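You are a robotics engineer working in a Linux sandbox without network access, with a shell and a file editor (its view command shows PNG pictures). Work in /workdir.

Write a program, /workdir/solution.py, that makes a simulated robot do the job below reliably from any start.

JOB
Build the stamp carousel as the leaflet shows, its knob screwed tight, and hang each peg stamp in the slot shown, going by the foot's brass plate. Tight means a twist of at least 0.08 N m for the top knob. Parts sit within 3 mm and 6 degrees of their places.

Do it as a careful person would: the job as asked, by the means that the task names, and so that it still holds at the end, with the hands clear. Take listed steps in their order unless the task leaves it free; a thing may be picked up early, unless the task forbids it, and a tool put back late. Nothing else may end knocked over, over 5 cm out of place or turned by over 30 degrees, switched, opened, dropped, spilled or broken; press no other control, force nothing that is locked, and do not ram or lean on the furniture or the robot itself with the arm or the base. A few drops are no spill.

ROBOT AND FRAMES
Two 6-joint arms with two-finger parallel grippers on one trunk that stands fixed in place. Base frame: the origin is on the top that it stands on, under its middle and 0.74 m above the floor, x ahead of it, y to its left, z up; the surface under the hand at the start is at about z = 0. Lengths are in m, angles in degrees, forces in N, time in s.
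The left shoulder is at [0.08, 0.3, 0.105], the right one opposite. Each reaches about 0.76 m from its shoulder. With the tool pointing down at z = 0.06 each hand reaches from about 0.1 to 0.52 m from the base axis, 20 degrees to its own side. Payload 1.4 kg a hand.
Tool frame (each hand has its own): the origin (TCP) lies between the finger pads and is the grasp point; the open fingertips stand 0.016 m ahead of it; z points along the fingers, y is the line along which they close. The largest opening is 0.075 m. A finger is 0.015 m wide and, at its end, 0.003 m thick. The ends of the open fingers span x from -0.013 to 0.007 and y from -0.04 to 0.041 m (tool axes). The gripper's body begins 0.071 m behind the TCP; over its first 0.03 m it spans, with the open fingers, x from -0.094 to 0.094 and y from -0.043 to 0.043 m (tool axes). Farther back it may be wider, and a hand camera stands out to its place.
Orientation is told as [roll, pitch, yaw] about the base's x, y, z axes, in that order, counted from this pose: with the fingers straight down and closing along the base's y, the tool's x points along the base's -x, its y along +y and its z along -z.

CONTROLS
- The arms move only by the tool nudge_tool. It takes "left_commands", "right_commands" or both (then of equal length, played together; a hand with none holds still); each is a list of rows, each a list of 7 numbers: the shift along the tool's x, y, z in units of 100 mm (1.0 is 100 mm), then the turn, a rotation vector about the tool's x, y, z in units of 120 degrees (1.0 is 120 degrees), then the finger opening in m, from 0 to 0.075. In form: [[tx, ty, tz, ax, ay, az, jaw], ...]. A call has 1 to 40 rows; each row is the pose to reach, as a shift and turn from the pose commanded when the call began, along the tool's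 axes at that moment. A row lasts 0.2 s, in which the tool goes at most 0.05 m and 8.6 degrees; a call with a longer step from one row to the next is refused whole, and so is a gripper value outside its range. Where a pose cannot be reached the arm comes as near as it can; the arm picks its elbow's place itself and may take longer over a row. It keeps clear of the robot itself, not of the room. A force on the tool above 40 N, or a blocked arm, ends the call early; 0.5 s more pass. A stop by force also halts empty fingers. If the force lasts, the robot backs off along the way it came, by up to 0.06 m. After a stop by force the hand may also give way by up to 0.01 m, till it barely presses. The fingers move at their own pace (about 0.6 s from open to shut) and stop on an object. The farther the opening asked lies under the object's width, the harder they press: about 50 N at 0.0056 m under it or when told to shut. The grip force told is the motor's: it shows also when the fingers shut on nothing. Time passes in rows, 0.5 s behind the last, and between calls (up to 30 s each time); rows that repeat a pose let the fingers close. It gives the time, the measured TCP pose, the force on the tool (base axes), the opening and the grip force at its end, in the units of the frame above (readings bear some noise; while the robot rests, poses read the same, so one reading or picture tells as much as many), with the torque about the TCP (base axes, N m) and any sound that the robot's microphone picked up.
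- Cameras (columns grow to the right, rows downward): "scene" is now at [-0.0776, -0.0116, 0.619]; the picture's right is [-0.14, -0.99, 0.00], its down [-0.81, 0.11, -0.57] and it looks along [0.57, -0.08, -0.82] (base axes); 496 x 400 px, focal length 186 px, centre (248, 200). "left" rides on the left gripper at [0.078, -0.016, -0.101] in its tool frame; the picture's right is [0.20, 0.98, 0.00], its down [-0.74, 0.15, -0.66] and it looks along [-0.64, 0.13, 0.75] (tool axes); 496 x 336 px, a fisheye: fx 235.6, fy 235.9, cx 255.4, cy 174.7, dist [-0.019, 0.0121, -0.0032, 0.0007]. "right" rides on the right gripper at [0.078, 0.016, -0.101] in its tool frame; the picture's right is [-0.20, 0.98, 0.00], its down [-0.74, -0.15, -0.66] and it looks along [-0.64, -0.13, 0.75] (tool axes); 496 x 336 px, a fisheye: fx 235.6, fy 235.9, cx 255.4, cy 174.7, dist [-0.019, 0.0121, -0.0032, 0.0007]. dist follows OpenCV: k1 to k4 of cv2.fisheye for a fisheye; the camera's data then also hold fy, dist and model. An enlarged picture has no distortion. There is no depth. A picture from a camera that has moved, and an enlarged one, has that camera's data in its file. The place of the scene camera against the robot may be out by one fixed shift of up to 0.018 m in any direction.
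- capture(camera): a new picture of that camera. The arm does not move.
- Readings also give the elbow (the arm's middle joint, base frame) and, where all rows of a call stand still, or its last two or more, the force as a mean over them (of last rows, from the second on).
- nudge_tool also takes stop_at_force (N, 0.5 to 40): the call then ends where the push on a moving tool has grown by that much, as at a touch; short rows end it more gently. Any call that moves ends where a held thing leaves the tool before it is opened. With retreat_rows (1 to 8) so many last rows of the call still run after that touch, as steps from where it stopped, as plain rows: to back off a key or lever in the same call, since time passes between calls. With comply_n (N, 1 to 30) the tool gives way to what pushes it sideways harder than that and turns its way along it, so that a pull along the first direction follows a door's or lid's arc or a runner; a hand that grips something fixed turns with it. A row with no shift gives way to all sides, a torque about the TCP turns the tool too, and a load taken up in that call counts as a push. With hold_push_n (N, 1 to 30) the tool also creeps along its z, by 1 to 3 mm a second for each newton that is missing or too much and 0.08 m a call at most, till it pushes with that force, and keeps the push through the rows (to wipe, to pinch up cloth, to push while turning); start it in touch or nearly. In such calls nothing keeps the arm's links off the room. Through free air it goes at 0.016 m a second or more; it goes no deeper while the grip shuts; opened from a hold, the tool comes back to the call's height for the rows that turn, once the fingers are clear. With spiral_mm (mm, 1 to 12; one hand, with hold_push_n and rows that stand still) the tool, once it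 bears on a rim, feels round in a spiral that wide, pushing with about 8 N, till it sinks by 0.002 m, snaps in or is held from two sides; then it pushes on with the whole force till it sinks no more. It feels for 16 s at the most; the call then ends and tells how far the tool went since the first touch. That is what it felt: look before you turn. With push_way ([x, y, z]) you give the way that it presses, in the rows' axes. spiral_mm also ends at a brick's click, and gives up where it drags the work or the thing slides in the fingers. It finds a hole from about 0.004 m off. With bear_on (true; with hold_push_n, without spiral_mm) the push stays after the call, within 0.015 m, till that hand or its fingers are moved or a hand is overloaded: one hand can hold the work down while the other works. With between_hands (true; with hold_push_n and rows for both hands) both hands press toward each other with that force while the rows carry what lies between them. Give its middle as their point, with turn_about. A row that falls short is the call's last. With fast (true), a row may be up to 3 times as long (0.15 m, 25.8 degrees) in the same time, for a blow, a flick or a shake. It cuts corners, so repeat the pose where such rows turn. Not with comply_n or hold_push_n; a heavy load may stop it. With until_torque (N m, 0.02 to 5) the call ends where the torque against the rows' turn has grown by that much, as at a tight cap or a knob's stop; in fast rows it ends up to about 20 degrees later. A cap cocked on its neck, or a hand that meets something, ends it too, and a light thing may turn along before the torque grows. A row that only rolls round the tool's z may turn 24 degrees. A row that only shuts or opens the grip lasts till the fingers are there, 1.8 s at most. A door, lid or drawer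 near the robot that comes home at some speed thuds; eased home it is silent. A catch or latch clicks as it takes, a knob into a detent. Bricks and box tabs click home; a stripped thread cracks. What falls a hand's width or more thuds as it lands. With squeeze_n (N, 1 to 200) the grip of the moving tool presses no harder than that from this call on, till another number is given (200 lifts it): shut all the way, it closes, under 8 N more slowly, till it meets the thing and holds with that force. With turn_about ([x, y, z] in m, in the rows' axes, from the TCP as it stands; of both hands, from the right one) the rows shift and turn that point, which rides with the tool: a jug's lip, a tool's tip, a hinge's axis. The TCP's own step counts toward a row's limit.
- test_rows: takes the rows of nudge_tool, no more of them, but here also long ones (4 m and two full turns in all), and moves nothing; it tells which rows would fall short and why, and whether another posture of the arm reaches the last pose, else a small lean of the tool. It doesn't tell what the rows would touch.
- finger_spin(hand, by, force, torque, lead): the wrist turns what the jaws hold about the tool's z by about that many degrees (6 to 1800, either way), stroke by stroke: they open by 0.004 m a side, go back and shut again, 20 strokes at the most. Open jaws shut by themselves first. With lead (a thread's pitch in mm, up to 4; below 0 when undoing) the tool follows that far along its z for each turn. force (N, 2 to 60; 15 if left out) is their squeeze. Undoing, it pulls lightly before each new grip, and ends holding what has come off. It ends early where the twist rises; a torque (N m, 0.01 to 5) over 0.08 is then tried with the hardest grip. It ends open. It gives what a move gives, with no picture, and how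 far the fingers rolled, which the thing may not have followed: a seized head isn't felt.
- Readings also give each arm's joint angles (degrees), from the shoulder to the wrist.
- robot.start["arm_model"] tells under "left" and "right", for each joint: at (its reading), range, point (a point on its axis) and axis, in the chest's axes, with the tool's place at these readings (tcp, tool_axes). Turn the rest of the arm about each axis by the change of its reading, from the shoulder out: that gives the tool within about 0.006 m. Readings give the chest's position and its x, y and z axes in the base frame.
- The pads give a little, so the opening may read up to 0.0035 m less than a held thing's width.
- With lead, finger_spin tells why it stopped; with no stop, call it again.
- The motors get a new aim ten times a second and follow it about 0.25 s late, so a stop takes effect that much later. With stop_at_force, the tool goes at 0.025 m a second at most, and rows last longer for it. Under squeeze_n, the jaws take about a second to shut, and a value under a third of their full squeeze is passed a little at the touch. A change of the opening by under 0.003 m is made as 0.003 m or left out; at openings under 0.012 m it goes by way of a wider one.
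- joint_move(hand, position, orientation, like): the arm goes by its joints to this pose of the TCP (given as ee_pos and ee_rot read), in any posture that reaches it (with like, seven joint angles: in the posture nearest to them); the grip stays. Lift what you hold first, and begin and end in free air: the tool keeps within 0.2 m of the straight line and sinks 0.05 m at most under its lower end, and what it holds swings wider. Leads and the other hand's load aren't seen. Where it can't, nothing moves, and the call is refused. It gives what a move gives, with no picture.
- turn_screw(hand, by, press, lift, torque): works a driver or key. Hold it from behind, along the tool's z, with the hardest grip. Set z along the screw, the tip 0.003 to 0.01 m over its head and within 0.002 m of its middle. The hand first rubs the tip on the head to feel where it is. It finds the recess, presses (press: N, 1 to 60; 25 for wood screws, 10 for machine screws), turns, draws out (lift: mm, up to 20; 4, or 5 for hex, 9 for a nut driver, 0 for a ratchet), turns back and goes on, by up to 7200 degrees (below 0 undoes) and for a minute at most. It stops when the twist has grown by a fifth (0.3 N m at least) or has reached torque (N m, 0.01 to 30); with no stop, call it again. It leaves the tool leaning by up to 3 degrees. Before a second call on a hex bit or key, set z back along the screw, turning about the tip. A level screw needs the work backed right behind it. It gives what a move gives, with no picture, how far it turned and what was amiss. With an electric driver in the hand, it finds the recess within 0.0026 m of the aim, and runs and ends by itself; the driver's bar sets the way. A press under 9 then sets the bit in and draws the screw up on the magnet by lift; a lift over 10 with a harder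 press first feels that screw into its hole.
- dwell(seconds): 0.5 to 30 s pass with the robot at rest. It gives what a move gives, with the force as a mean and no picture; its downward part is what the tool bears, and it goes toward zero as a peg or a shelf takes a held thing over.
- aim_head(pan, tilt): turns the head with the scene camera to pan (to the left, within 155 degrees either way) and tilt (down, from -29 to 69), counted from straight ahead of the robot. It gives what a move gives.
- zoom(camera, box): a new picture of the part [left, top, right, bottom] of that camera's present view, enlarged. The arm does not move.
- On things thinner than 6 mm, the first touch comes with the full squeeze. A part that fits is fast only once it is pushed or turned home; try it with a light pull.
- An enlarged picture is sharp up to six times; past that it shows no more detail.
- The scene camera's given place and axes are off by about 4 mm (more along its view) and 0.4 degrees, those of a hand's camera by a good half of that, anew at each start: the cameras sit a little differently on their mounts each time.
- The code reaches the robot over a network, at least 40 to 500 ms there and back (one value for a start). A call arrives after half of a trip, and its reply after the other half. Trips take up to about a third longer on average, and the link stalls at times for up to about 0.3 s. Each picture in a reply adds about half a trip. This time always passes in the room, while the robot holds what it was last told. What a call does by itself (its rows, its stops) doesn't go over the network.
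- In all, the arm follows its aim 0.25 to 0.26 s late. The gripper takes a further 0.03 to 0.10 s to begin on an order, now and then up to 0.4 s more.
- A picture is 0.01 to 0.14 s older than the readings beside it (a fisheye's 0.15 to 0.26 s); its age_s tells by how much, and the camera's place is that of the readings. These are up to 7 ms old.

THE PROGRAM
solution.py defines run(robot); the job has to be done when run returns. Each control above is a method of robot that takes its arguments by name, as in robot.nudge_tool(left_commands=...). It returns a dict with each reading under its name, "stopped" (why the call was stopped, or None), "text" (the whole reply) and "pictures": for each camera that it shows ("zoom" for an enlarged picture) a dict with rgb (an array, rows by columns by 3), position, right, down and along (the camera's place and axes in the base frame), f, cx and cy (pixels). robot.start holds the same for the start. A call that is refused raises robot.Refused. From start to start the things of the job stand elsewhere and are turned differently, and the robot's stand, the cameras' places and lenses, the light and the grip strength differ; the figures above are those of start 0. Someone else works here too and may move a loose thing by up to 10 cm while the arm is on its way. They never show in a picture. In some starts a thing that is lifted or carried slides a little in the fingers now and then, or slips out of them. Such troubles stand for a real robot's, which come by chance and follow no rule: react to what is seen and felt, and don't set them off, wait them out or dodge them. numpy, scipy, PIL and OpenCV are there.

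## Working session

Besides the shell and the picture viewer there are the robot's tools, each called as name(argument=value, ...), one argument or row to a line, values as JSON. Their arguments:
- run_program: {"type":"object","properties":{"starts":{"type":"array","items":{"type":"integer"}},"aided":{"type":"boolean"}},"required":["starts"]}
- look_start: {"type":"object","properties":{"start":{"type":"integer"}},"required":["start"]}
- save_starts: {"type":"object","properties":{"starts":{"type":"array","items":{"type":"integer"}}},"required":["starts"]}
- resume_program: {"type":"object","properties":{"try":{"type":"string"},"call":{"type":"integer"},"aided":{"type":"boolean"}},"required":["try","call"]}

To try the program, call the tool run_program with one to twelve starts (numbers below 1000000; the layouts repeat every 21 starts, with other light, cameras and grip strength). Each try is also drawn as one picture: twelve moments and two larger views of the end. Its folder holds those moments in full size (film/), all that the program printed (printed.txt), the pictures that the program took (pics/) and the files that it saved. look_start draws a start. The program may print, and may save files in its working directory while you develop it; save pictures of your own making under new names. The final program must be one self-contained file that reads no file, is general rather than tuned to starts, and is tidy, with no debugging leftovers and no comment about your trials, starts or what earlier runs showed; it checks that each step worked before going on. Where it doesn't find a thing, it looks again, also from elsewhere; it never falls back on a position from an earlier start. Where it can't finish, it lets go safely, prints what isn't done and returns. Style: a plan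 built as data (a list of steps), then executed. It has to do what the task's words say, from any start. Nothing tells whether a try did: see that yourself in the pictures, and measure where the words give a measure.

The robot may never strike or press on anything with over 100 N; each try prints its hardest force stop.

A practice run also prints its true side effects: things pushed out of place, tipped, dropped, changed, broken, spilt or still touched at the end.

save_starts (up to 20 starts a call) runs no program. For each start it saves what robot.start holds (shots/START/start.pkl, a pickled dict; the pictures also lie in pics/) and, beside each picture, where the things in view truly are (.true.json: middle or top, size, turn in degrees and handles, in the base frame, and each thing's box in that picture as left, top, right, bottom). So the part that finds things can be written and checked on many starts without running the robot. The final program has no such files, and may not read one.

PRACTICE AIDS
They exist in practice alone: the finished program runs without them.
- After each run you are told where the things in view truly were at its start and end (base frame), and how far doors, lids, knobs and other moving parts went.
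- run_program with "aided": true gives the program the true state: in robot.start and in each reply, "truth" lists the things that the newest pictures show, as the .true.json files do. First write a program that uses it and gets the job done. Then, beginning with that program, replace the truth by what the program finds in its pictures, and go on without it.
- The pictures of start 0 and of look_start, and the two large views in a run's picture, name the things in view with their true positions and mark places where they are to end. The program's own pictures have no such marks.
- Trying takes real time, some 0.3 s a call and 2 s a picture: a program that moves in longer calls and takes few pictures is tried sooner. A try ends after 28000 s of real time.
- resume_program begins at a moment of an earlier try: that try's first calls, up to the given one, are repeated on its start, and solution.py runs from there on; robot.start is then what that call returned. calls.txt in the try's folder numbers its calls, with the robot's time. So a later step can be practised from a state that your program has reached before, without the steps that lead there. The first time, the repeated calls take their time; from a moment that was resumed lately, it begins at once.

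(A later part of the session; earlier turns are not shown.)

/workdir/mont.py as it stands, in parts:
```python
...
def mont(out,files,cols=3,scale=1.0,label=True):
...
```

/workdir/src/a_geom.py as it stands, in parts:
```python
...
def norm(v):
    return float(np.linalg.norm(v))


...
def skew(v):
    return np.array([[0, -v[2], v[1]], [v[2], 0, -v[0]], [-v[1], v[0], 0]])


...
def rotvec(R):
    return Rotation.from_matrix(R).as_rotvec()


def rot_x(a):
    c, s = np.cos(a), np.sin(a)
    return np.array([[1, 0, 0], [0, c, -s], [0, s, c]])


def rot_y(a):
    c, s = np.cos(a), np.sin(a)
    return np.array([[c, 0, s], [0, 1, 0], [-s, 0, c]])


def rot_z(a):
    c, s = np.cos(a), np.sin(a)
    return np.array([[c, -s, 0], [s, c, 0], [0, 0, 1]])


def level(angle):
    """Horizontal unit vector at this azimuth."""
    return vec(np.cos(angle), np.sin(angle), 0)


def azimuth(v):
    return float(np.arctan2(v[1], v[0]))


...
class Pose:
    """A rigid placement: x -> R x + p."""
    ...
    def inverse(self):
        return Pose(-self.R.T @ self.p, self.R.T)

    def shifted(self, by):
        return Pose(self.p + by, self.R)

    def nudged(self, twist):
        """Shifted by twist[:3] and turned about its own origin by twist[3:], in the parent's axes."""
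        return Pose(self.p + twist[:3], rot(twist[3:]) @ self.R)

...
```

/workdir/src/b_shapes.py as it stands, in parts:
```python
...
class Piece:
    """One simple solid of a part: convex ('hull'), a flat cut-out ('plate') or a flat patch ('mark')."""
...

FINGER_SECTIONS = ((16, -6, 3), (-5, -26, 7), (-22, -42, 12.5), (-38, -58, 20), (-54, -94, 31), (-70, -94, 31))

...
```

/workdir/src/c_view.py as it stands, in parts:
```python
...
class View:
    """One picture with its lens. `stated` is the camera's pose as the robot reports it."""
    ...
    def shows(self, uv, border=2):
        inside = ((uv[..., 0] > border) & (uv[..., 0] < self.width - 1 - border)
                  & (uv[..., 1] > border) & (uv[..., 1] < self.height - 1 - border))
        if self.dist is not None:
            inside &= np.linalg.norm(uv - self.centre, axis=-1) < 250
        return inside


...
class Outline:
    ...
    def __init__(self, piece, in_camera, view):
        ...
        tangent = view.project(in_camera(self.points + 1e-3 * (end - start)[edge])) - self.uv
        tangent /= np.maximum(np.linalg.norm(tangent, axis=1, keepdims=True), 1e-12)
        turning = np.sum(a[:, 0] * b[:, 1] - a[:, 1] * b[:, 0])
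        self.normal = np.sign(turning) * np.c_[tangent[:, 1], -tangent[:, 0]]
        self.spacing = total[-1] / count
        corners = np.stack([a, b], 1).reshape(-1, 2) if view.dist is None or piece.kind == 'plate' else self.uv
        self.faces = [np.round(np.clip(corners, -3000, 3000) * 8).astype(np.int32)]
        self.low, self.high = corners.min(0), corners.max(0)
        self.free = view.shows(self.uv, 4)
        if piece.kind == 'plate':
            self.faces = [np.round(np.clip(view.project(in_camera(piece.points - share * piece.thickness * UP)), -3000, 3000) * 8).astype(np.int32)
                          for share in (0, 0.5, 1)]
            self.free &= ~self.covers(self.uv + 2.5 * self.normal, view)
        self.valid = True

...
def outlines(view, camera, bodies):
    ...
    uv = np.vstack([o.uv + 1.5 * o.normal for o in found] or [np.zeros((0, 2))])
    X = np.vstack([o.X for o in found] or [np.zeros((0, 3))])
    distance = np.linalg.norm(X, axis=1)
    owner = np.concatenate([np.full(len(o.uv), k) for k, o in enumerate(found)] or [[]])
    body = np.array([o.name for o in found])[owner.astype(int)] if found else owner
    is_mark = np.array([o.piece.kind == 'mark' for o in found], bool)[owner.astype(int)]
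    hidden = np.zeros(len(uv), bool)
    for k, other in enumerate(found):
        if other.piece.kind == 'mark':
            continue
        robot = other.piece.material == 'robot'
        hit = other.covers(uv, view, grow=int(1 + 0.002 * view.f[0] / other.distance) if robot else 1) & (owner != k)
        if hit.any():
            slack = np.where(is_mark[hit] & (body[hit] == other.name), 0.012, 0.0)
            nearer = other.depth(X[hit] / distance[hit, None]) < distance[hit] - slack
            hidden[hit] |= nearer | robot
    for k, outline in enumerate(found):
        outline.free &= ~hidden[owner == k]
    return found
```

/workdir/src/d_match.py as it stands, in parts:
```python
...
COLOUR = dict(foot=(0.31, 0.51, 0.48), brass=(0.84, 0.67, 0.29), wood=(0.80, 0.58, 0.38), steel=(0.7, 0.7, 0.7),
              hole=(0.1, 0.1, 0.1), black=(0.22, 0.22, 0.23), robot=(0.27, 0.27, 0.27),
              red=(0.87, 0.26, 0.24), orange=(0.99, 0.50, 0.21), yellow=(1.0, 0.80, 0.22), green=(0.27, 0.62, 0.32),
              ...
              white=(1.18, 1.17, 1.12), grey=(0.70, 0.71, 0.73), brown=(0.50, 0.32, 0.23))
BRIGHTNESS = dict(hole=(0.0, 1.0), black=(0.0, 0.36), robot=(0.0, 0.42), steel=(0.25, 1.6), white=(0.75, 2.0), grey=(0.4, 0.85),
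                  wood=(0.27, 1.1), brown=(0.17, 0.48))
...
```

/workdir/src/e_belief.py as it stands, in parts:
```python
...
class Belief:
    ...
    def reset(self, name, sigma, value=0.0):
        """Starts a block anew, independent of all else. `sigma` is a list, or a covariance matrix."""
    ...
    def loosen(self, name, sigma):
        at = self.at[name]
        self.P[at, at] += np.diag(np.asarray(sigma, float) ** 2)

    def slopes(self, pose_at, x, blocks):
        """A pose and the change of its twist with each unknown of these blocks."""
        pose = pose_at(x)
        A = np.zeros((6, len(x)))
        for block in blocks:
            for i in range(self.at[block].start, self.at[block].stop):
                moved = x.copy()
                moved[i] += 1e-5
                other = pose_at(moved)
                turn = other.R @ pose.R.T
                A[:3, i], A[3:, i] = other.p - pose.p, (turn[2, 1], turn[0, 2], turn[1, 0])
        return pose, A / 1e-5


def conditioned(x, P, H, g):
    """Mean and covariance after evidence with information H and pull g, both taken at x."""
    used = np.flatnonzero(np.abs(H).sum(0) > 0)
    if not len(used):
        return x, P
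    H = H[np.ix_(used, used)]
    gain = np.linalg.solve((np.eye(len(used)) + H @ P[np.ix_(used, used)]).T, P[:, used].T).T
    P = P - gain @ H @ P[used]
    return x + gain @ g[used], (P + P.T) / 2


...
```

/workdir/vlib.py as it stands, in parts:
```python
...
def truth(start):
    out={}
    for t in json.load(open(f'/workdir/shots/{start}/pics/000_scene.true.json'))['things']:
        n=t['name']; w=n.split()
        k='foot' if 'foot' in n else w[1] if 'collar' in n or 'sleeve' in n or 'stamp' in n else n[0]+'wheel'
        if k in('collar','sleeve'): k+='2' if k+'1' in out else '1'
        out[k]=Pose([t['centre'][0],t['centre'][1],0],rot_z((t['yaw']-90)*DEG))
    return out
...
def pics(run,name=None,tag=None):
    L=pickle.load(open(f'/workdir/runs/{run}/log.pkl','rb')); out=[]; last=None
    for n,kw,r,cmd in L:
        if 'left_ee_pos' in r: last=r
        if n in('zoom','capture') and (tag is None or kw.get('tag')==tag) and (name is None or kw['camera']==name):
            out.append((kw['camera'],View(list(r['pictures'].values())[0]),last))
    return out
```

View /workdir/pics/a.png

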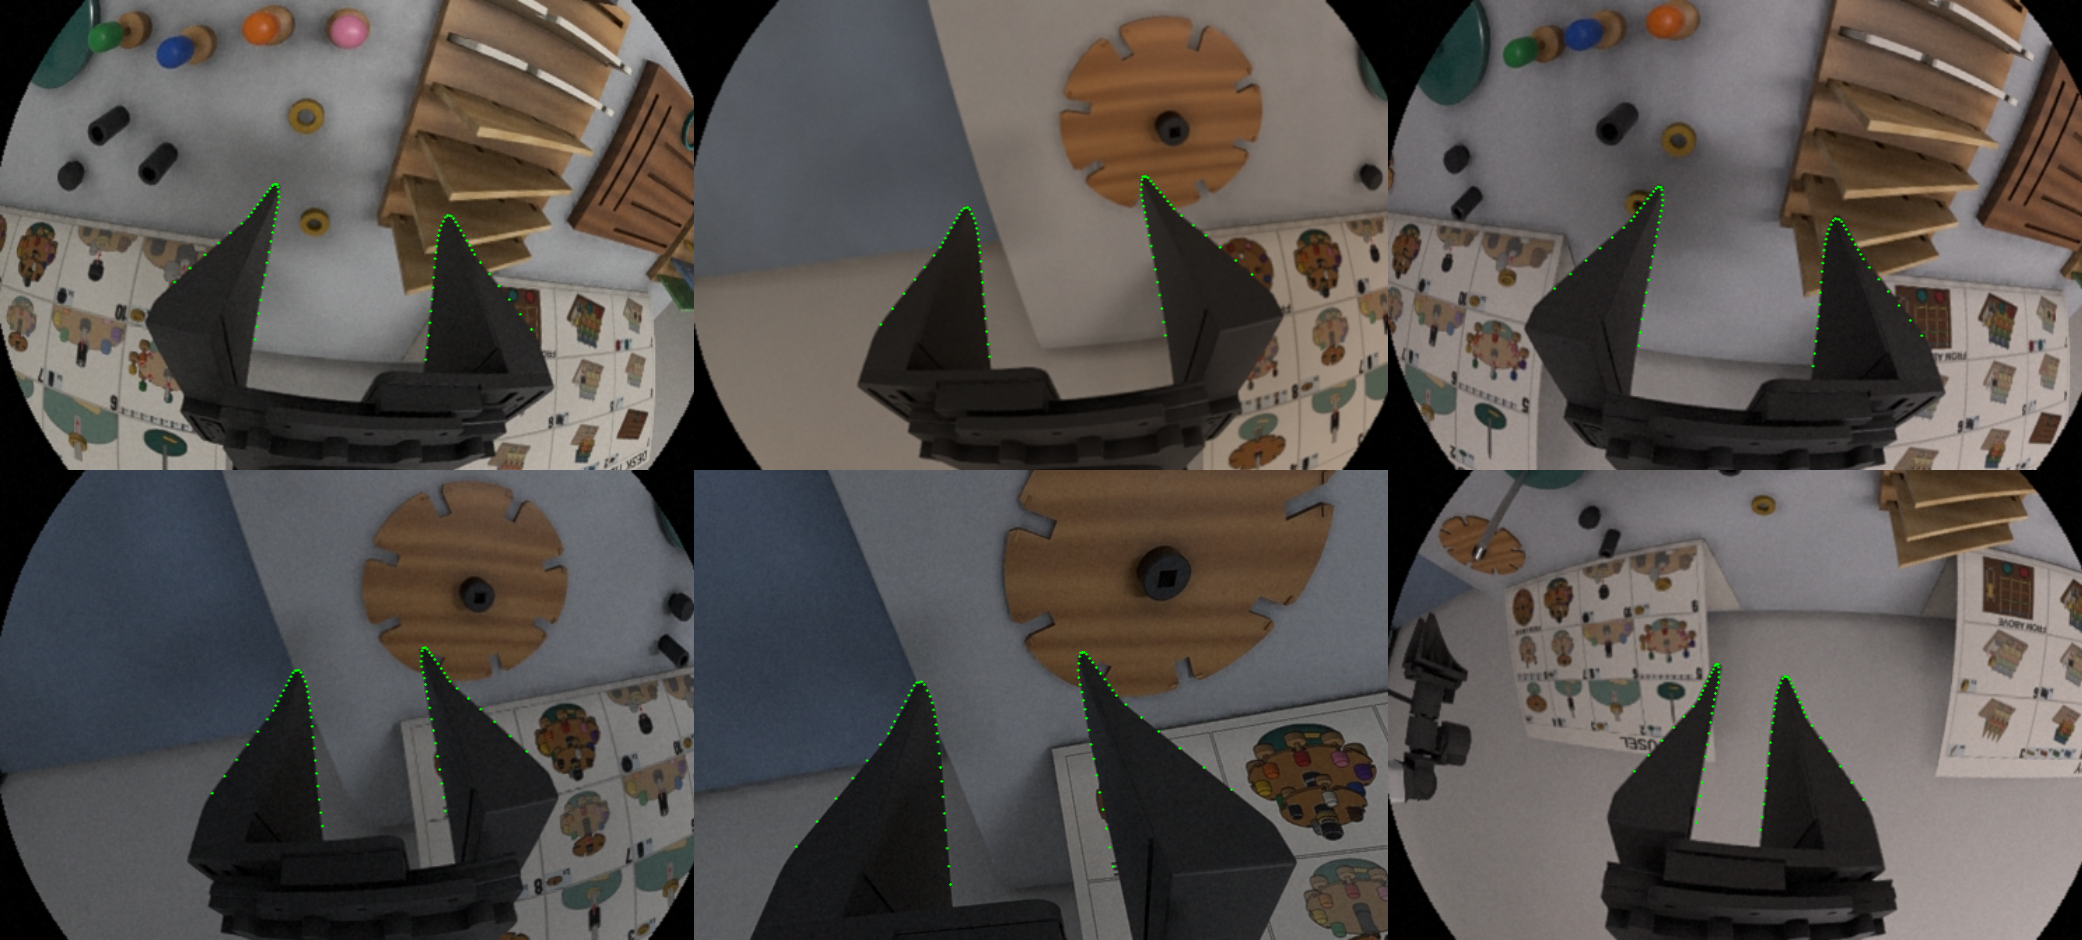

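```bash
cd /workdir && cat > t9.py <<'EOF'
exec(open('vlib2.py').read())
import kin_lib as K
C=pickle.load(open('cal.pkl','rb'))
def eul2R(e): return Rotation.from_euler('xyz',e,degrees=True).as_matrix()@K.DOWN
for (st,h),rows in C.items():
    A=[];b=[];W=[];A2=[]
    for r in rows:
        H=Pose(r['r'][h+'_ee_pos'],eul2R(r['r'][h+'_ee_rot'])); S=Pose(*r['stated']); m=H.inverse()@S
        A.append(np.c_[H.R,np.eye(3)]); b.append(S.p-H.p); W.append(rotvec(m.R))
    A=np.vstack(A); b=np.concatenate(b); x=np.linalg.lstsq(A,b,rcond=None)[0]
    print(st,h,x*1e3,'res',(A@x-b).std()*1e3,'rot sd',np.std(W,0)*57.3)
L=pickle.load(open('runs/007_start1/log.pkl','rb'))
print([ (k,v) for k,v in L[30][2].items() if k not in('pictures',)][:40])
for n,kw,r,c in L[28:34]:
    if n=='capture': print({k:v for k,v in r['pictures']['left'].items() if k!='rgb'}, r['left_ee_pos'], list(r))
EOF
python3 t9.py
```

```text
1 left [  78.07  -16.22 -100.85   -1.05   -0.58   -0.19] res 0.16189518921235688 rot sd [0.04 0.03 0.02]
1 right [  78.08   16.15 -100.8    -0.41    0.73    0.14] res 0.15098261457109544 rot sd [0.04 0.04 0.03]
2 left [  77.94  -16.24 -100.88    0.87    0.13   -0.3 ] res 0.16536808195462557 rot sd [0.04 0.03 0.02]
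2 right [  78.24   16.2  -100.4     0.05   -0.6     0.48] res 0.17622393407064119 rot sd [0.03 0.04 0.03]
[('stopped', None), ('text', 'taken'), ('taken', ''), ('wall', 0.6226658821105957)]Traceback (most recent call last):
  File "/workdir/t9.py", line 15, in <module>
    if n=='capture': print({k:v for k,v in r['pictures']['left'].items() if k!='rgb'}, r['left_ee_pos'], list(r))
                                                                                       ~^^^^^^^^^^^^^^^
KeyError: 'left_ee_pos'
```

```bash
cd /workdir
cat > t10.py <<'EOF'
exec(open('vlib2.py').read())
for st in range(20):
    r=pickle.load(open(f'shots/{st}/start.pkl','rb')); T=truth(st); f=T['foot'].p
    d=sorted((norm(T[k].p-f)*1e3,k) for k in T if k!='foot')
    sh=min((norm(T[k].p[:2]-[0.06,s*0.3])*1e3,k) for k in T for s in (1,-1))
    print(st,r['chest position'],r['arm_model']['left']['joints'][0]['point'] if 'joints' in r['arm_model']['left'] else '',[(int(a),b) for a,b in d[:3]],int(sh[0]),sh[1],'ymax',max(round(T[k].p[1],3) for k in T),'xmax',max(round(T[k].p[0],3) for k in T),len(T))
EOF
python3 t10.py
```

```text
0 [0.0, -0.0001, 0.105]  [(93, 'green'), (113, 'sleeve2'), (135, 'teal')] 155 yellow ymax 0.284 xmax 0.494 16
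1 [0.0001, 0.0001, 0.105]  [(119, 'green'), (135, 'red'), (143, 'pink')] 158 yellow ymax 0.264 xmax 0.491 16
2 [0.0002, -0.0001, 0.1049]  [(96, 'sleeve2'), (123, 'green'), (161, 'sleeve1')] 197 purple ymax 0.304 xmax 0.488 16
3 [0.0, 0.0, 0.1049]  [(97, 'purple'), (107, 'green'), (154, 'teal')] 163 yellow ymax 0.301 xmax 0.498 16
4 [-0.0001, 0.0, 0.1051]  [(120, 'sleeve1'), (123, 'red'), (138, 'teal')] 153 yellow ymax 0.29 xmax 0.499 16
5 [-0.0, -0.0002, 0.1049]  [(104, 'green'), (131, 'red'), (140, 'teal')] 166 yellow ymax 0.298 xmax 0.492 16
6 [-0.0, -0.0001, 0.105]  [(103, 'green'), (152, 'teal'), (164, 'sleeve1')] 145 yellow ymax 0.28 xmax 0.497 16
7 [0.0, -0.0, 0.1049]  [(108, 'teal'), (114, 'green'), (160, 'orange')] 136 white ymax 0.28 xmax 0.506 16
8 [-0.0, 0.0001, 0.1049]  [(110, 'sleeve1'), (150, 'green'), (158, 'sleeve2')] 163 yellow ymax 0.29 xmax 0.496 16
9 [-0.0, -0.0, 0.1049]  [(106, 'green'), (115, 'teal'), (136, 'purple')] 123 yellow ymax 0.301 xmax 0.487 16
10 [-0.0001, 0.0, 0.1051]  [(119, 'teal'), (123, 'green'), (125, 'blue')] 141 yellow ymax 0.251 xmax 0.471 16
11 [0.0001, -0.0, 0.1051]  [(120, 'green'), (127, 'teal'), (149, 'swheel')] 125 purple ymax 0.295 xmax 0.486 16
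12 [0.0002, 0.0002, 0.1052]  [(112, 'green'), (130, 'sleeve2'), (140, 'teal')] 104 yellow ymax 0.294 xmax 0.466 16
13 [0.0001, 0.0002, 0.105]  [(104, 'green'), (125, 'sleeve1'), (156, 'sleeve2')] 105 yellow ymax 0.302 xmax 0.481 16
14 [0.0, -0.0001, 0.105]  [(101, 'green'), (125, 'teal'), (128, 'sleeve2')] 114 yellow ymax 0.296 xmax 0.504 16
15 [-0.0001, 0.0001, 0.1049]  [(103, 'green'), (126, 'teal'), (131, 'sleeve2')] 123 purple ymax 0.283 xmax 0.497 16
16 [0.0001, 0.0, 0.1051]  [(104, 'blue'), (108, 'teal'), (114, 'green')] 142 pink ymax 0.264 xmax 0.518 16
17 [-0.0001, 0.0, 0.105]  [(102, 'blue'), (114, 'green'), (138, 'sleeve1')] 96 yellow ymax 0.285 xmax 0.491 16
18 [-0.0, -0.0002, 0.1051]  [(107, 'green'), (126, 'blue'), (136, 'teal')] 129 yellow ymax 0.291 xmax 0.484 16
19 [-0.0, -0.0, 0.1051]  [(98, 'green'), (122, 'teal'), (164, 'sleeve2')] 83 yellow ymax 0.282 xmax 0.511 16
```

```bash
cd /workdir && python3 - <<'EOF'
import re
p='src/b_shapes.py'; s=open(p).read()
i=s.index('FINGER_SECTIONS')
s=s[:i]+'''def box(x, y, z):
    return Piece('hull', 'robot', [[a, b, c] for a in x for b in y for c in z])


# A finger in the tool's frame: (z, x of its back edge, thickness), and its silhouette in the hand's own camera.
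FINGER_SECTIONS = ((16, -7, 2.8), (-12, -31, 7.6), (-36, -55, 17.5), (-54, -94, 27), (-70, -94, 28))
FINGER_RIM = ((6.1, 22.9, -49.4), (6.1, 14.6, -29.4), (6.1, 7.3, -11.4), (6.1, 5.9, -3.4), (6.1, 4.1, 6.6), (6.1, 2.7, 14.6),
              (3.8, 1.5, 18.4), (-2.2, 0, 15.9), (-9.6, 0.7, 13.6), (-15.8, 0.7, 6.6), (-24.5, 0.7, -5.4), (-33.7, 0.7, -19.4))


def finger_shape(side):
    rings = [[[x, side * y, z] for x in (back, 7) for y in (0, thick)] for z, back, thick in FINGER_SECTIONS]
    return [Piece('hull', 'robot', a + b) for a, b in zip(rings, rings[1:])]


def rim_shape(side):
    return [Piece('rim', 'finger', np.array(FINGER_RIM) * [1, side, 1])]


def palm_shape(side):
    """The gripper's body, its motor and its camera."""
    return [box((-94, 7), (-43, 43), (-92, -62)), box((-96, -14), (-30, 30), (-200, -92)),
            box((-14, 74), (min(0, -16 * side) - 5, max(0, -16 * side) + 5), (-128, -112)),
            box((72, 104), (-18 * side - 15, -18 * side + 15), (-128, -96))]
'''
open(p,'w').write(s)
p='src/c_view.py'; s=open(p).read()
s=s.replace("""        self.free = view.shows(self.uv, 4)
""","""        self.free = view.shows(self.uv, 4)
        if piece.kind == 'rim':
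            self.free &= edge < len(length) - 1
""")
s=s.replace("""        if other.piece.kind == 'mark':
            continue""","""        if other.piece.kind in ('mark', 'rim'):
            continue""")
s=s.replace("""        outline.free &= ~hidden[owner == k]""","""        if outline.piece.kind != 'rim':
            outline.free &= ~hidden[owner == k]""")
open(p,'w').write(s)
p='src/d_match.py'; s=open(p).read()
s=s.replace("robot=(0.27, 0.27, 0.27)","finger=(0.27, 0.27, 0.27)").replace("robot=(0.0, 0.42)","finger=(0.0, 0.42)")
open(p,'w').write(s)
EOF
cat > src/f_arm.py <<'EOF'
# ---------------------------------------------------------------- the arms

DOWN = np.diag([-1.0, 1.0, -1.0])
WRIST_TO_TOOL = np.array([[0, 0, 1.0], [0, 1, 0], [-1, 0, 0]])
JOINT_LOW, JOINT_HIGH = vec(-148, -88, 2, -88, 2, -118) * DEG, vec(173, 118, 175, 88, 178, 118) * DEG
UPPER_ARM, FOREARM, WRIST, TOOL = 0.264, vec(0.245, 0, 0.06), 0.074, vec(0.1664, 0, -0.044)
BACKLASH = 0.08 * DEG
PLAY = vec(0.55 * MM, 0.55 * MM, 0.55 * MM, 0.16 * DEG, 0.16 * DEG, 0.16 * DEG)
OPEN = 0.075


def tool_axes(yaw, tilt):
    """Fingers pointing down, leaning by `tilt` toward `yaw`, and closing level."""
    return rot_z(yaw) @ rot_y(-tilt) @ DOWN


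def joint_margin(q):
    return -np.pi if q is None else float(min((q - JOINT_LOW).min(), (JOINT_HIGH - q).min()))


def carried(parent, rest, x=None, at=None):
    """Pose and slopes of a thing that sits at `rest` on a parent (pose, slopes), off by the unknowns x[at]."""
    pose = parent[0] @ (rest if at is None else rest.nudged(x[at]))
    slopes = parent[1].copy()
    slopes[:3] -= skew(pose.p - parent[0].p) @ slopes[3:]
    if at is not None:
        slopes[:3, at.start:at.start + 3] += parent[0].R
        slopes[3:, at.start + 3:at.stop] += parent[0].R
    return pose, slopes


class Arm:
    """An arm's kinematics, its last readings, and how its true pose differs from them."""

    def __init__(self, name, belief, start):
        self.name, self.belief = name, belief
        self.side = 1 if name == 'left' else -1
        self.shoulder = vec(0.06, 0.3 * self.side, 0.105)
        belief.reset(name, [5 * MM, 5 * MM, 3 * MM] + list(vec(0.6, 0.8, 0.8, 1.8, 1.5, 3.0) * DEG))
        belief.reset(name + ' play', PLAY)
        belief.reset(name + ' eye', [2.2 * MM] * 3 + [0.25 * DEG] * 3)
        self.lag, self.base_angle = 0.0, 0.0
        self.read(start)
        self.mount = self.reading.inverse() @ View(start['pictures'][name]).stated
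        self.shapes = dict(palm=palm_shape(self.side), finger={s: finger_shape(s) for s in (1, -1)}, rim={s: rim_shape(s) for s in (1, -1)})

    def chain(self, q):
        """The tool's pose, and a point and the axis of each joint."""
        s = -self.side
        R = rot_z(s * q[0])
        points, axes = [self.shoulder, self.shoulder + 0.02 * R[:, 0]], [s * UP] + [R[:, 1]] * 3
        for angle, link in ((q[1], UPPER_ARM * UP), (q[2] - np.pi / 2, FOREARM), (q[3], vec(WRIST, 0, 0))):
            R = R @ rot_y(angle)
            points.append(points[-1] + R @ link)
        axes.append(-s * R[:, 2])
        R = R @ rot_z(-s * (q[4] - np.pi / 2))
        axes.append(s * R[:, 0])
        R = R @ rot_x(s * q[5])
        return Pose(points[-1] + R @ TOOL, R @ WRIST_TO_TOOL), np.array(points + points[-1:]), np.array(axes)

    def solve(self, pose):
        """The joint angles of a tool pose, or None where it is too far."""
        s = -self.side
        M = pose.R @ WRIST_TO_TOOL.T
        wrist = pose.p - M @ TOOL - self.shoulder
        heading = azimuth(wrist)
        M = rot_z(-heading) @ M
        pitch = np.arctan2(-M[2, 0], M[0, 0])
        r, z = np.hypot(wrist[0], wrist[1]) - 0.02 - WRIST * np.cos(pitch), wrist[2] + WRIST * np.sin(pitch)
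        a, b, d = UPPER_ARM, norm(FOREARM), np.hypot(r, z)
        if not 0.03 < d < a + b - 0.002:
            return None
        lean = np.arctan2(r, z) - np.arccos((a * a + d * d - b * b) / (2 * a * d))
        elbow = np.pi - np.arccos((a * a + b * b - d * d) / (2 * a * b)) + np.arctan2(FOREARM[2], FOREARM[0])
        return vec(s * heading, lean, elbow, pitch - lean - elbow + np.pi / 2,
                   np.pi / 2 - s * np.arcsin(np.clip(M[1, 0], -1, 1)), s * np.arctan2(-M[1, 2], M[1, 1]))

    def read(self, reply):
        R = Rotation.from_euler('xyz', reply[self.name + '_ee_rot'], degrees=True).as_matrix() @ DOWN
        self.reading = Pose(reply[self.name + '_ee_pos'], R)
        self.joints = self.solve(self.reading)
        if self.joints is None:
            self.joints = np.delete(reply[self.name + '_joint angles'], 2) * DEG
        self.opening = reply[self.name + '_grip_width']
        self.pass_through(self.joints)

    def pass_through(self, q):
        """Follows the base joint's backlash."""
        if abs(q[0] - self.base_angle) > BACKLASH:
            self.lag = float(np.clip(self.lag - (q[0] - self.base_angle), -BACKLASH, BACKLASH))
            self.base_angle = q[0]

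    def errors(self, x):
        own = x[self.belief.at[self.name]]
        return own[:3], own[3:] + vec(self.lag, 0, 0, 0, 0, 0), x[self.belief.at[self.name + ' play']]

    def tool(self, x):
        """The tool's true pose and its slopes."""
        shift, offsets, play = self.errors(x)
        pose, points, axes = self.chain(self.joints + offsets)
        slopes, first = np.zeros((6, len(x))), self.belief.at[self.name].start
        slopes[:3, first:first + 3] = np.eye(3)
        slopes[:, first + 3:first + 9] = np.c_[np.cross(axes, pose.p - points), axes].T
        slopes[:, self.belief.at[self.name + ' play']] = np.eye(6)
        return pose.shifted(shift).nudged(play), slopes

    @property
    def pose(self):
        return self.tool(self.belief.x)[0]

    def joints_for(self, pose):
        """The joint readings at which the tool truly has this pose, or None."""
        shift, offsets, play = self.errors(self.belief.x)
        q = self.solve(pose.nudged(-play).shifted(-shift))
        return None if q is None else q - offsets

    def pose_at(self, q):
        shift, offsets, play = self.errors(self.belief.x)
        return self.chain(q + offsets)[0].shifted(shift).nudged(play)

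    def bodies(self, tool):
        """The hand as things that hide what lies behind them."""
        bodies = {f'{self.name} palm': (self.shapes['palm'], tool[0], None)}
        for s in (1, -1):
            finger = carried(tool, Pose([0, s * self.opening / 2, 0]))
            bodies[f'{self.name} finger {s}'] = (self.shapes['finger'][s], *finger)
            bodies[f'{self.name} rim {s}'] = (self.shapes['rim'][s], *finger)
        return bodies
EOF
cat >> src/e_belief.py <<'EOF'
EOF
python3 - <<'EOF'
p='/workdir/src/e_belief.py'; s=open(p).read()
i=s.index('    def slopes(self'); j=s.index('def conditioned')
s=s[:i]+'''    def fade(self, name, share, sigma):
        """Keeps only this share of what is known of a block whose lasting spread is `sigma`."""
        at = self.at[name]
        self.x[at] *= share
        self.P[at] *= share
        self.P[:, at] *= share
        self.loosen(name, np.asarray(sigma) * np.sqrt(1 - share ** 2))

    def observe(self, slopes, miss, sigma):
        """Takes in that slopes @ (true - mean) = miss, within sigma."""
        weight = 1 / np.asarray(sigma, float) ** 2
        self.x, self.P = conditioned(self.x, self.P, slopes.T @ (weight[:, None] * slopes), slopes.T @ (weight * miss))


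'''+s[j:]
open(p,'w').write(s)
EOF
cat > t11.py <<'EOF'
exec(open('vlib2.py').read())
ims=[]
for run in ('004_start0','004_start2','004_start3'):
    import os
    print(run,sorted(os.listdir(f'runs/{run}')),len(os.listdir(f'runs/{run}/pics')))
P=pics('007_start2',tag='map')
mont('pics/a.png',[v.rgb[:,:,::-1] for c,v,r in P],3)
EOF
python3 t11.py
```

```text
004_start0 ['calls.txt', 'film', 'film.png', 'pics', 'printed.txt', 'solution.py'] 14
004_start2 ['calls.txt', 'film', 'film.png', 'pics', 'printed.txt', 'solution.py'] 14
004_start3 ['calls.txt', 'film', 'film.png', 'pics', 'printed.txt', 'solution.py'] 14
```

View /workdir/pics/a.png

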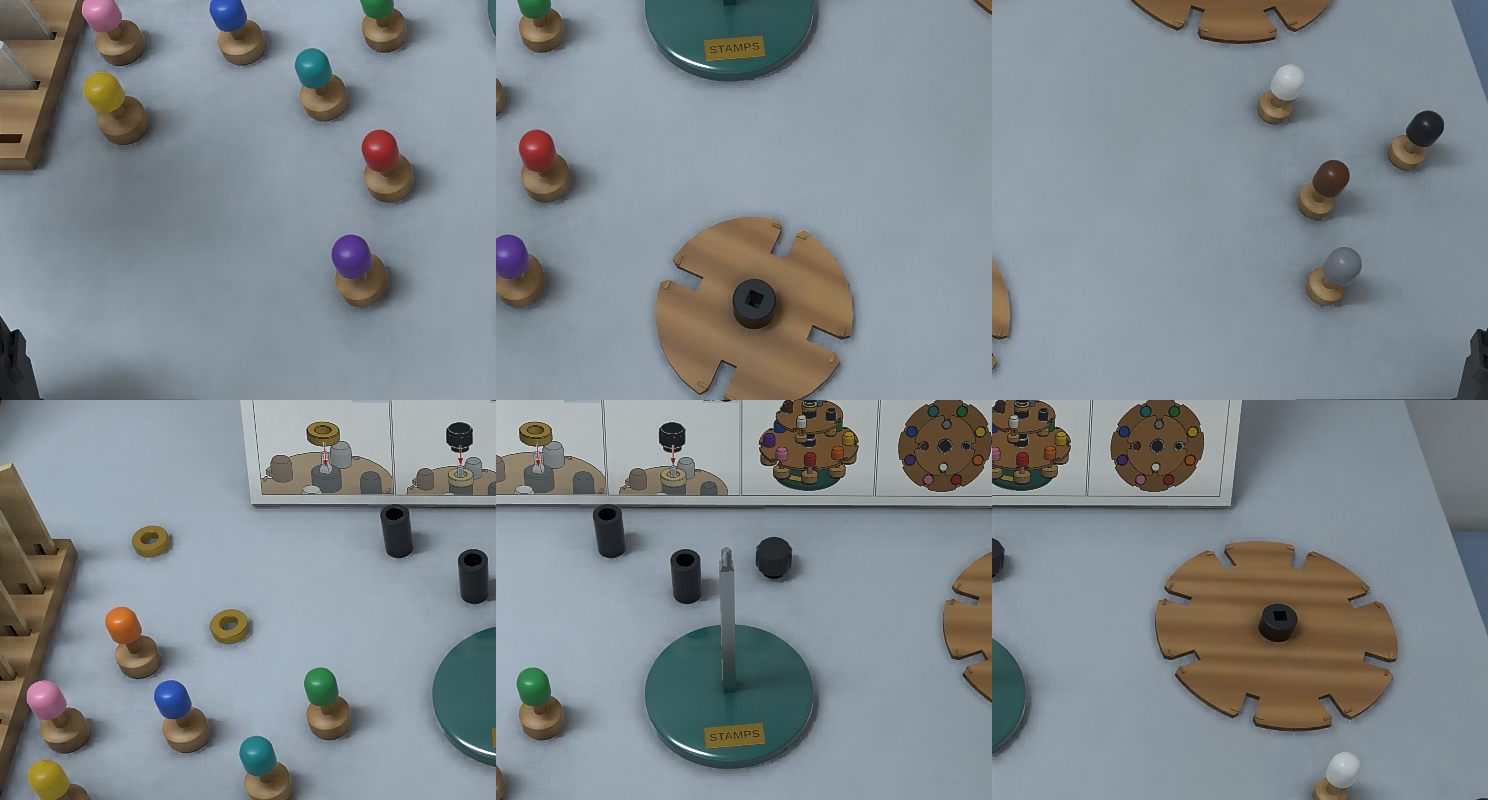

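```bash
cd /workdir && df -h . | tail -1 && python3 - <<'EOF'
exec(open('vlib2.py').read())
L=pickle.load(open('runs/007_start2/log.pkl','rb'))
for n,kw,r,c in L[:16]:
    if n in('zoom','capture'):
        print(n,kw.get('box'),{k:(np.round(v,4).tolist() if not isinstance(v,str) else v) for k,v in list(r['pictures'].values())[0].items() if k!='rgb'})
for n,kw,r,c in L[16:22]:
    if n=='nudge_tool': print(r); break
EOF
head -20 runs/007_start2/calls.txt | cut -c1-200
```

```text
/dev/vda        252G  1.7G   80G   3% /
capture None {'position': [-0.0768, 0.0, 0.619], 'right': [0.0002, -1.0, 0.0], 'down': [-0.8183, -0.0002, -0.5748], 'along': [0.5748, 0.0001, -0.8183], 'f': 214.2, 'cx': 248.0, 'cy': 200.0, 'age_s': 0.039}
capture None {'position': [-0.0768, 0.0, 0.619], 'right': [0.0002, -1.0, 0.0], 'down': [-0.8183, -0.0002, -0.5748], 'along': [0.5748, 0.0001, -0.8183], 'f': 214.2, 'cx': 248.0, 'cy': 200.0, 'age_s': 0.032}
zoom [np.float64(133.745765229862), np.float64(199.90356943370386), np.float64(230.33049250258927), np.float64(277.79447852461294)] {'position': [-0.0768, 0.0, 0.619], 'right': [0.0002, -1.0, 0.0], 'down': [-0.8183, -0.0002, -0.5748], 'along': [0.5748, 0.0001, -0.8183], 'f': 1099.8, 'cx': 586.9, 'cy': 0.5, 'age_s': 0.035}
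zoom [np.float64(199.72590022743069), np.float64(199.91796257239574), np.float64(296.3106275001579), np.float64(277.80887166330484)] {'position': [-0.0768, 0.0, 0.619], 'right': [0.0002, -1.0, 0.0], 'down': [-0.8183, -0.0002, -0.5748], 'along': [0.5748, 0.0001, -0.8183], 'f': 1099.8, 'cx': 248.0, 'cy': 0.5, 'age_s': 0.015}
zoom [np.float64(265.7101002543069), np.float64(199.9323565978474), np.float64(362.29482752703416), np.float64(277.82326568875646)] {'position': [-0.0768, 0.0, 0.619], 'right': [0.0002, -1.0, 0.0], 'down': [-0.8183, -0.0002, -0.5748], 'along': [0.5748, 0.0001, -0.8183], 'f': 1099.8, 'cx': -90.9, 'cy': 0.5, 'age_s': 0.029}
zoom [np.float64(144.5105498052309), np.float64(143.86142871941922), np.float64(241.09527707795817), np.float64(221.7523378103283)] {'position': [-0.0768, 0.0, 0.619], 'right': [0.0002, -1.0, 0.0], 'down': [-0.8183, -0.0002, -0.5748], 'along': [0.5748, 0.0001, -0.8183], 'f': 1099.8, 'cx': 531.4, 'cy': 288.1, 'age_s': 0.042}
zoom [np.float64(199.73507261357085), np.float64(143.8720306284287), np.float64(296.31979988629814), np.float64(221.76293971933777)] {'position': [-0.0768, 0.0, 0.619], 'right': [0.0002, -1.0, 0.0], 'down': [-0.8183, -0.0002, -0.5748], 'along': [0.5748, 0.0001, -0.8183], 'f': 1099.8, 'cx': 248.0, 'cy': 288.1, 'age_s': 0.045}
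zoom [np.float64(254.96244313913223), np.float64(143.882633084138), np.float64(351.5471704118595), np.float64(221.77354217504708)] {'position': [-0.0768, 0.0, 0.619], 'right': [0.0002, -1.0, 0.0], 'down': [-0.8183, -0.0002, -0.5748], 'along': [0.5748, 0.0001, -0.8183], 'f': 1099.9, 'cx': -35.7, 'cy': 288.1, 'age_s': 0.025}
{'stopped': None, 'text': "clock: 13.8\nleft_ee_pos: [0.3339, 0.2351, 0.1995]\nleft_ee_rot: [-0.3, -17.9, 40.6]\nleft_wrist_force: [-1.5, 0.6, -1.8]\nleft_torque: [0.01, -0.02, 0.01]\nleft_grip_width: 0.0749\nleft_finger_force: 0.1\nleft_joint angles: [14.7, 0.2, 0.0, 86.3, 82.8, 104.4, 53.9]\nleft_elbow: [0.08, 0.2951, 0.369]\nright_ee_pos: [0.2205, -0.3599, 0.2487]\nright_ee_rot: [0.0, -34.9, -10.3]\nright_wrist_force: [0.1, -0.5, 0.0]\nright_torque: [-0.02, -0.03, -0.06]\nright_grip_width: 0.0749\nright_finger_force: 0.0\nright_joint angles: [-25.7, -34.8, 0.0, 102.1, 78.7, 81.2, -12.8]\nright_elbow: [-0.0581, -0.2429, 0.3221]\nleft joints allow a turn about the tool's z of: [180.0, -60.0]\nchest position: [0.0002, -0.0001, 0.1049]\nchest axes: [[1.0, 0.0, 0.0], [0.0, 1.0, 0.0], [0.0, 0.0, 1.0]]\nhead pan, tilt: [0.0, 54.9]", 'clock': 13.8, 'left_ee_pos': [0.3339, 0.2351, 0.1995], 'left_ee_rot': [-0.3, -17.9, 40.6], 'left_wrist_force': [-1.5, 0.6, -1.8], 'left_torque': [0.01, -0.02, 0.01], 'left_grip_width': 0.0749, 'left_finger_force': 0.1, 'left_joint angles': [14.7, 0.2, 0.0, 86.3, 82.8, 104.4, 53.9], 'left_elbow': [0.08, 0.2951, 0.369], 'right_ee_pos': [0.2205, -0.3599, 0.2487], 'right_ee_rot': [0.0, -34.9, -10.3], 'right_wrist_force': [0.1, -0.5, 0.0], 'right_torque': [-0.02, -0.03, -0.06], 'right_grip_width': 0.0749, 'right_finger_force': 0.0, 'right_joint angles': [-25.7, -34.8, 0.0, 102.1, 78.7, 81.2, -12.8], 'right_elbow': [-0.0581, -0.2429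, 0.3221], "left joints allow a turn about the tool's z of": [180.0, -60.0], 'chest position': [0.0002, -0.0001, 0.1049], 'chest axes': [[1.0, 0.0, 0.0], [0.0, 1.0, 0.0], [0.0, 0.0, 1.0]], 'head pan, tilt': [0.0, 54.9], 'pictures': {}, 'wall': 0.8982222080230713}
1 1.1 s aim_head
2 1.1 s capture
3 2.7 s nudge_tool
4 4.8 s nudge_tool
5 6.3 s nudge_tool
6 8.3 s nudge_tool
7 8.3 s capture
8 8.4 s zoom
9 8.5 s zoom
10 8.6 s zoom
11 8.7 s zoom
12 8.7 s zoom
13 8.8 s zoom
14 10.6 s nudge_tool
15 12.3 s nudge_tool
16 12.4 s capture
17 13.8 s nudge_tool
18 16.6 s nudge_tool
19 18.3 s nudge_tool
20 18.4 s capture
```

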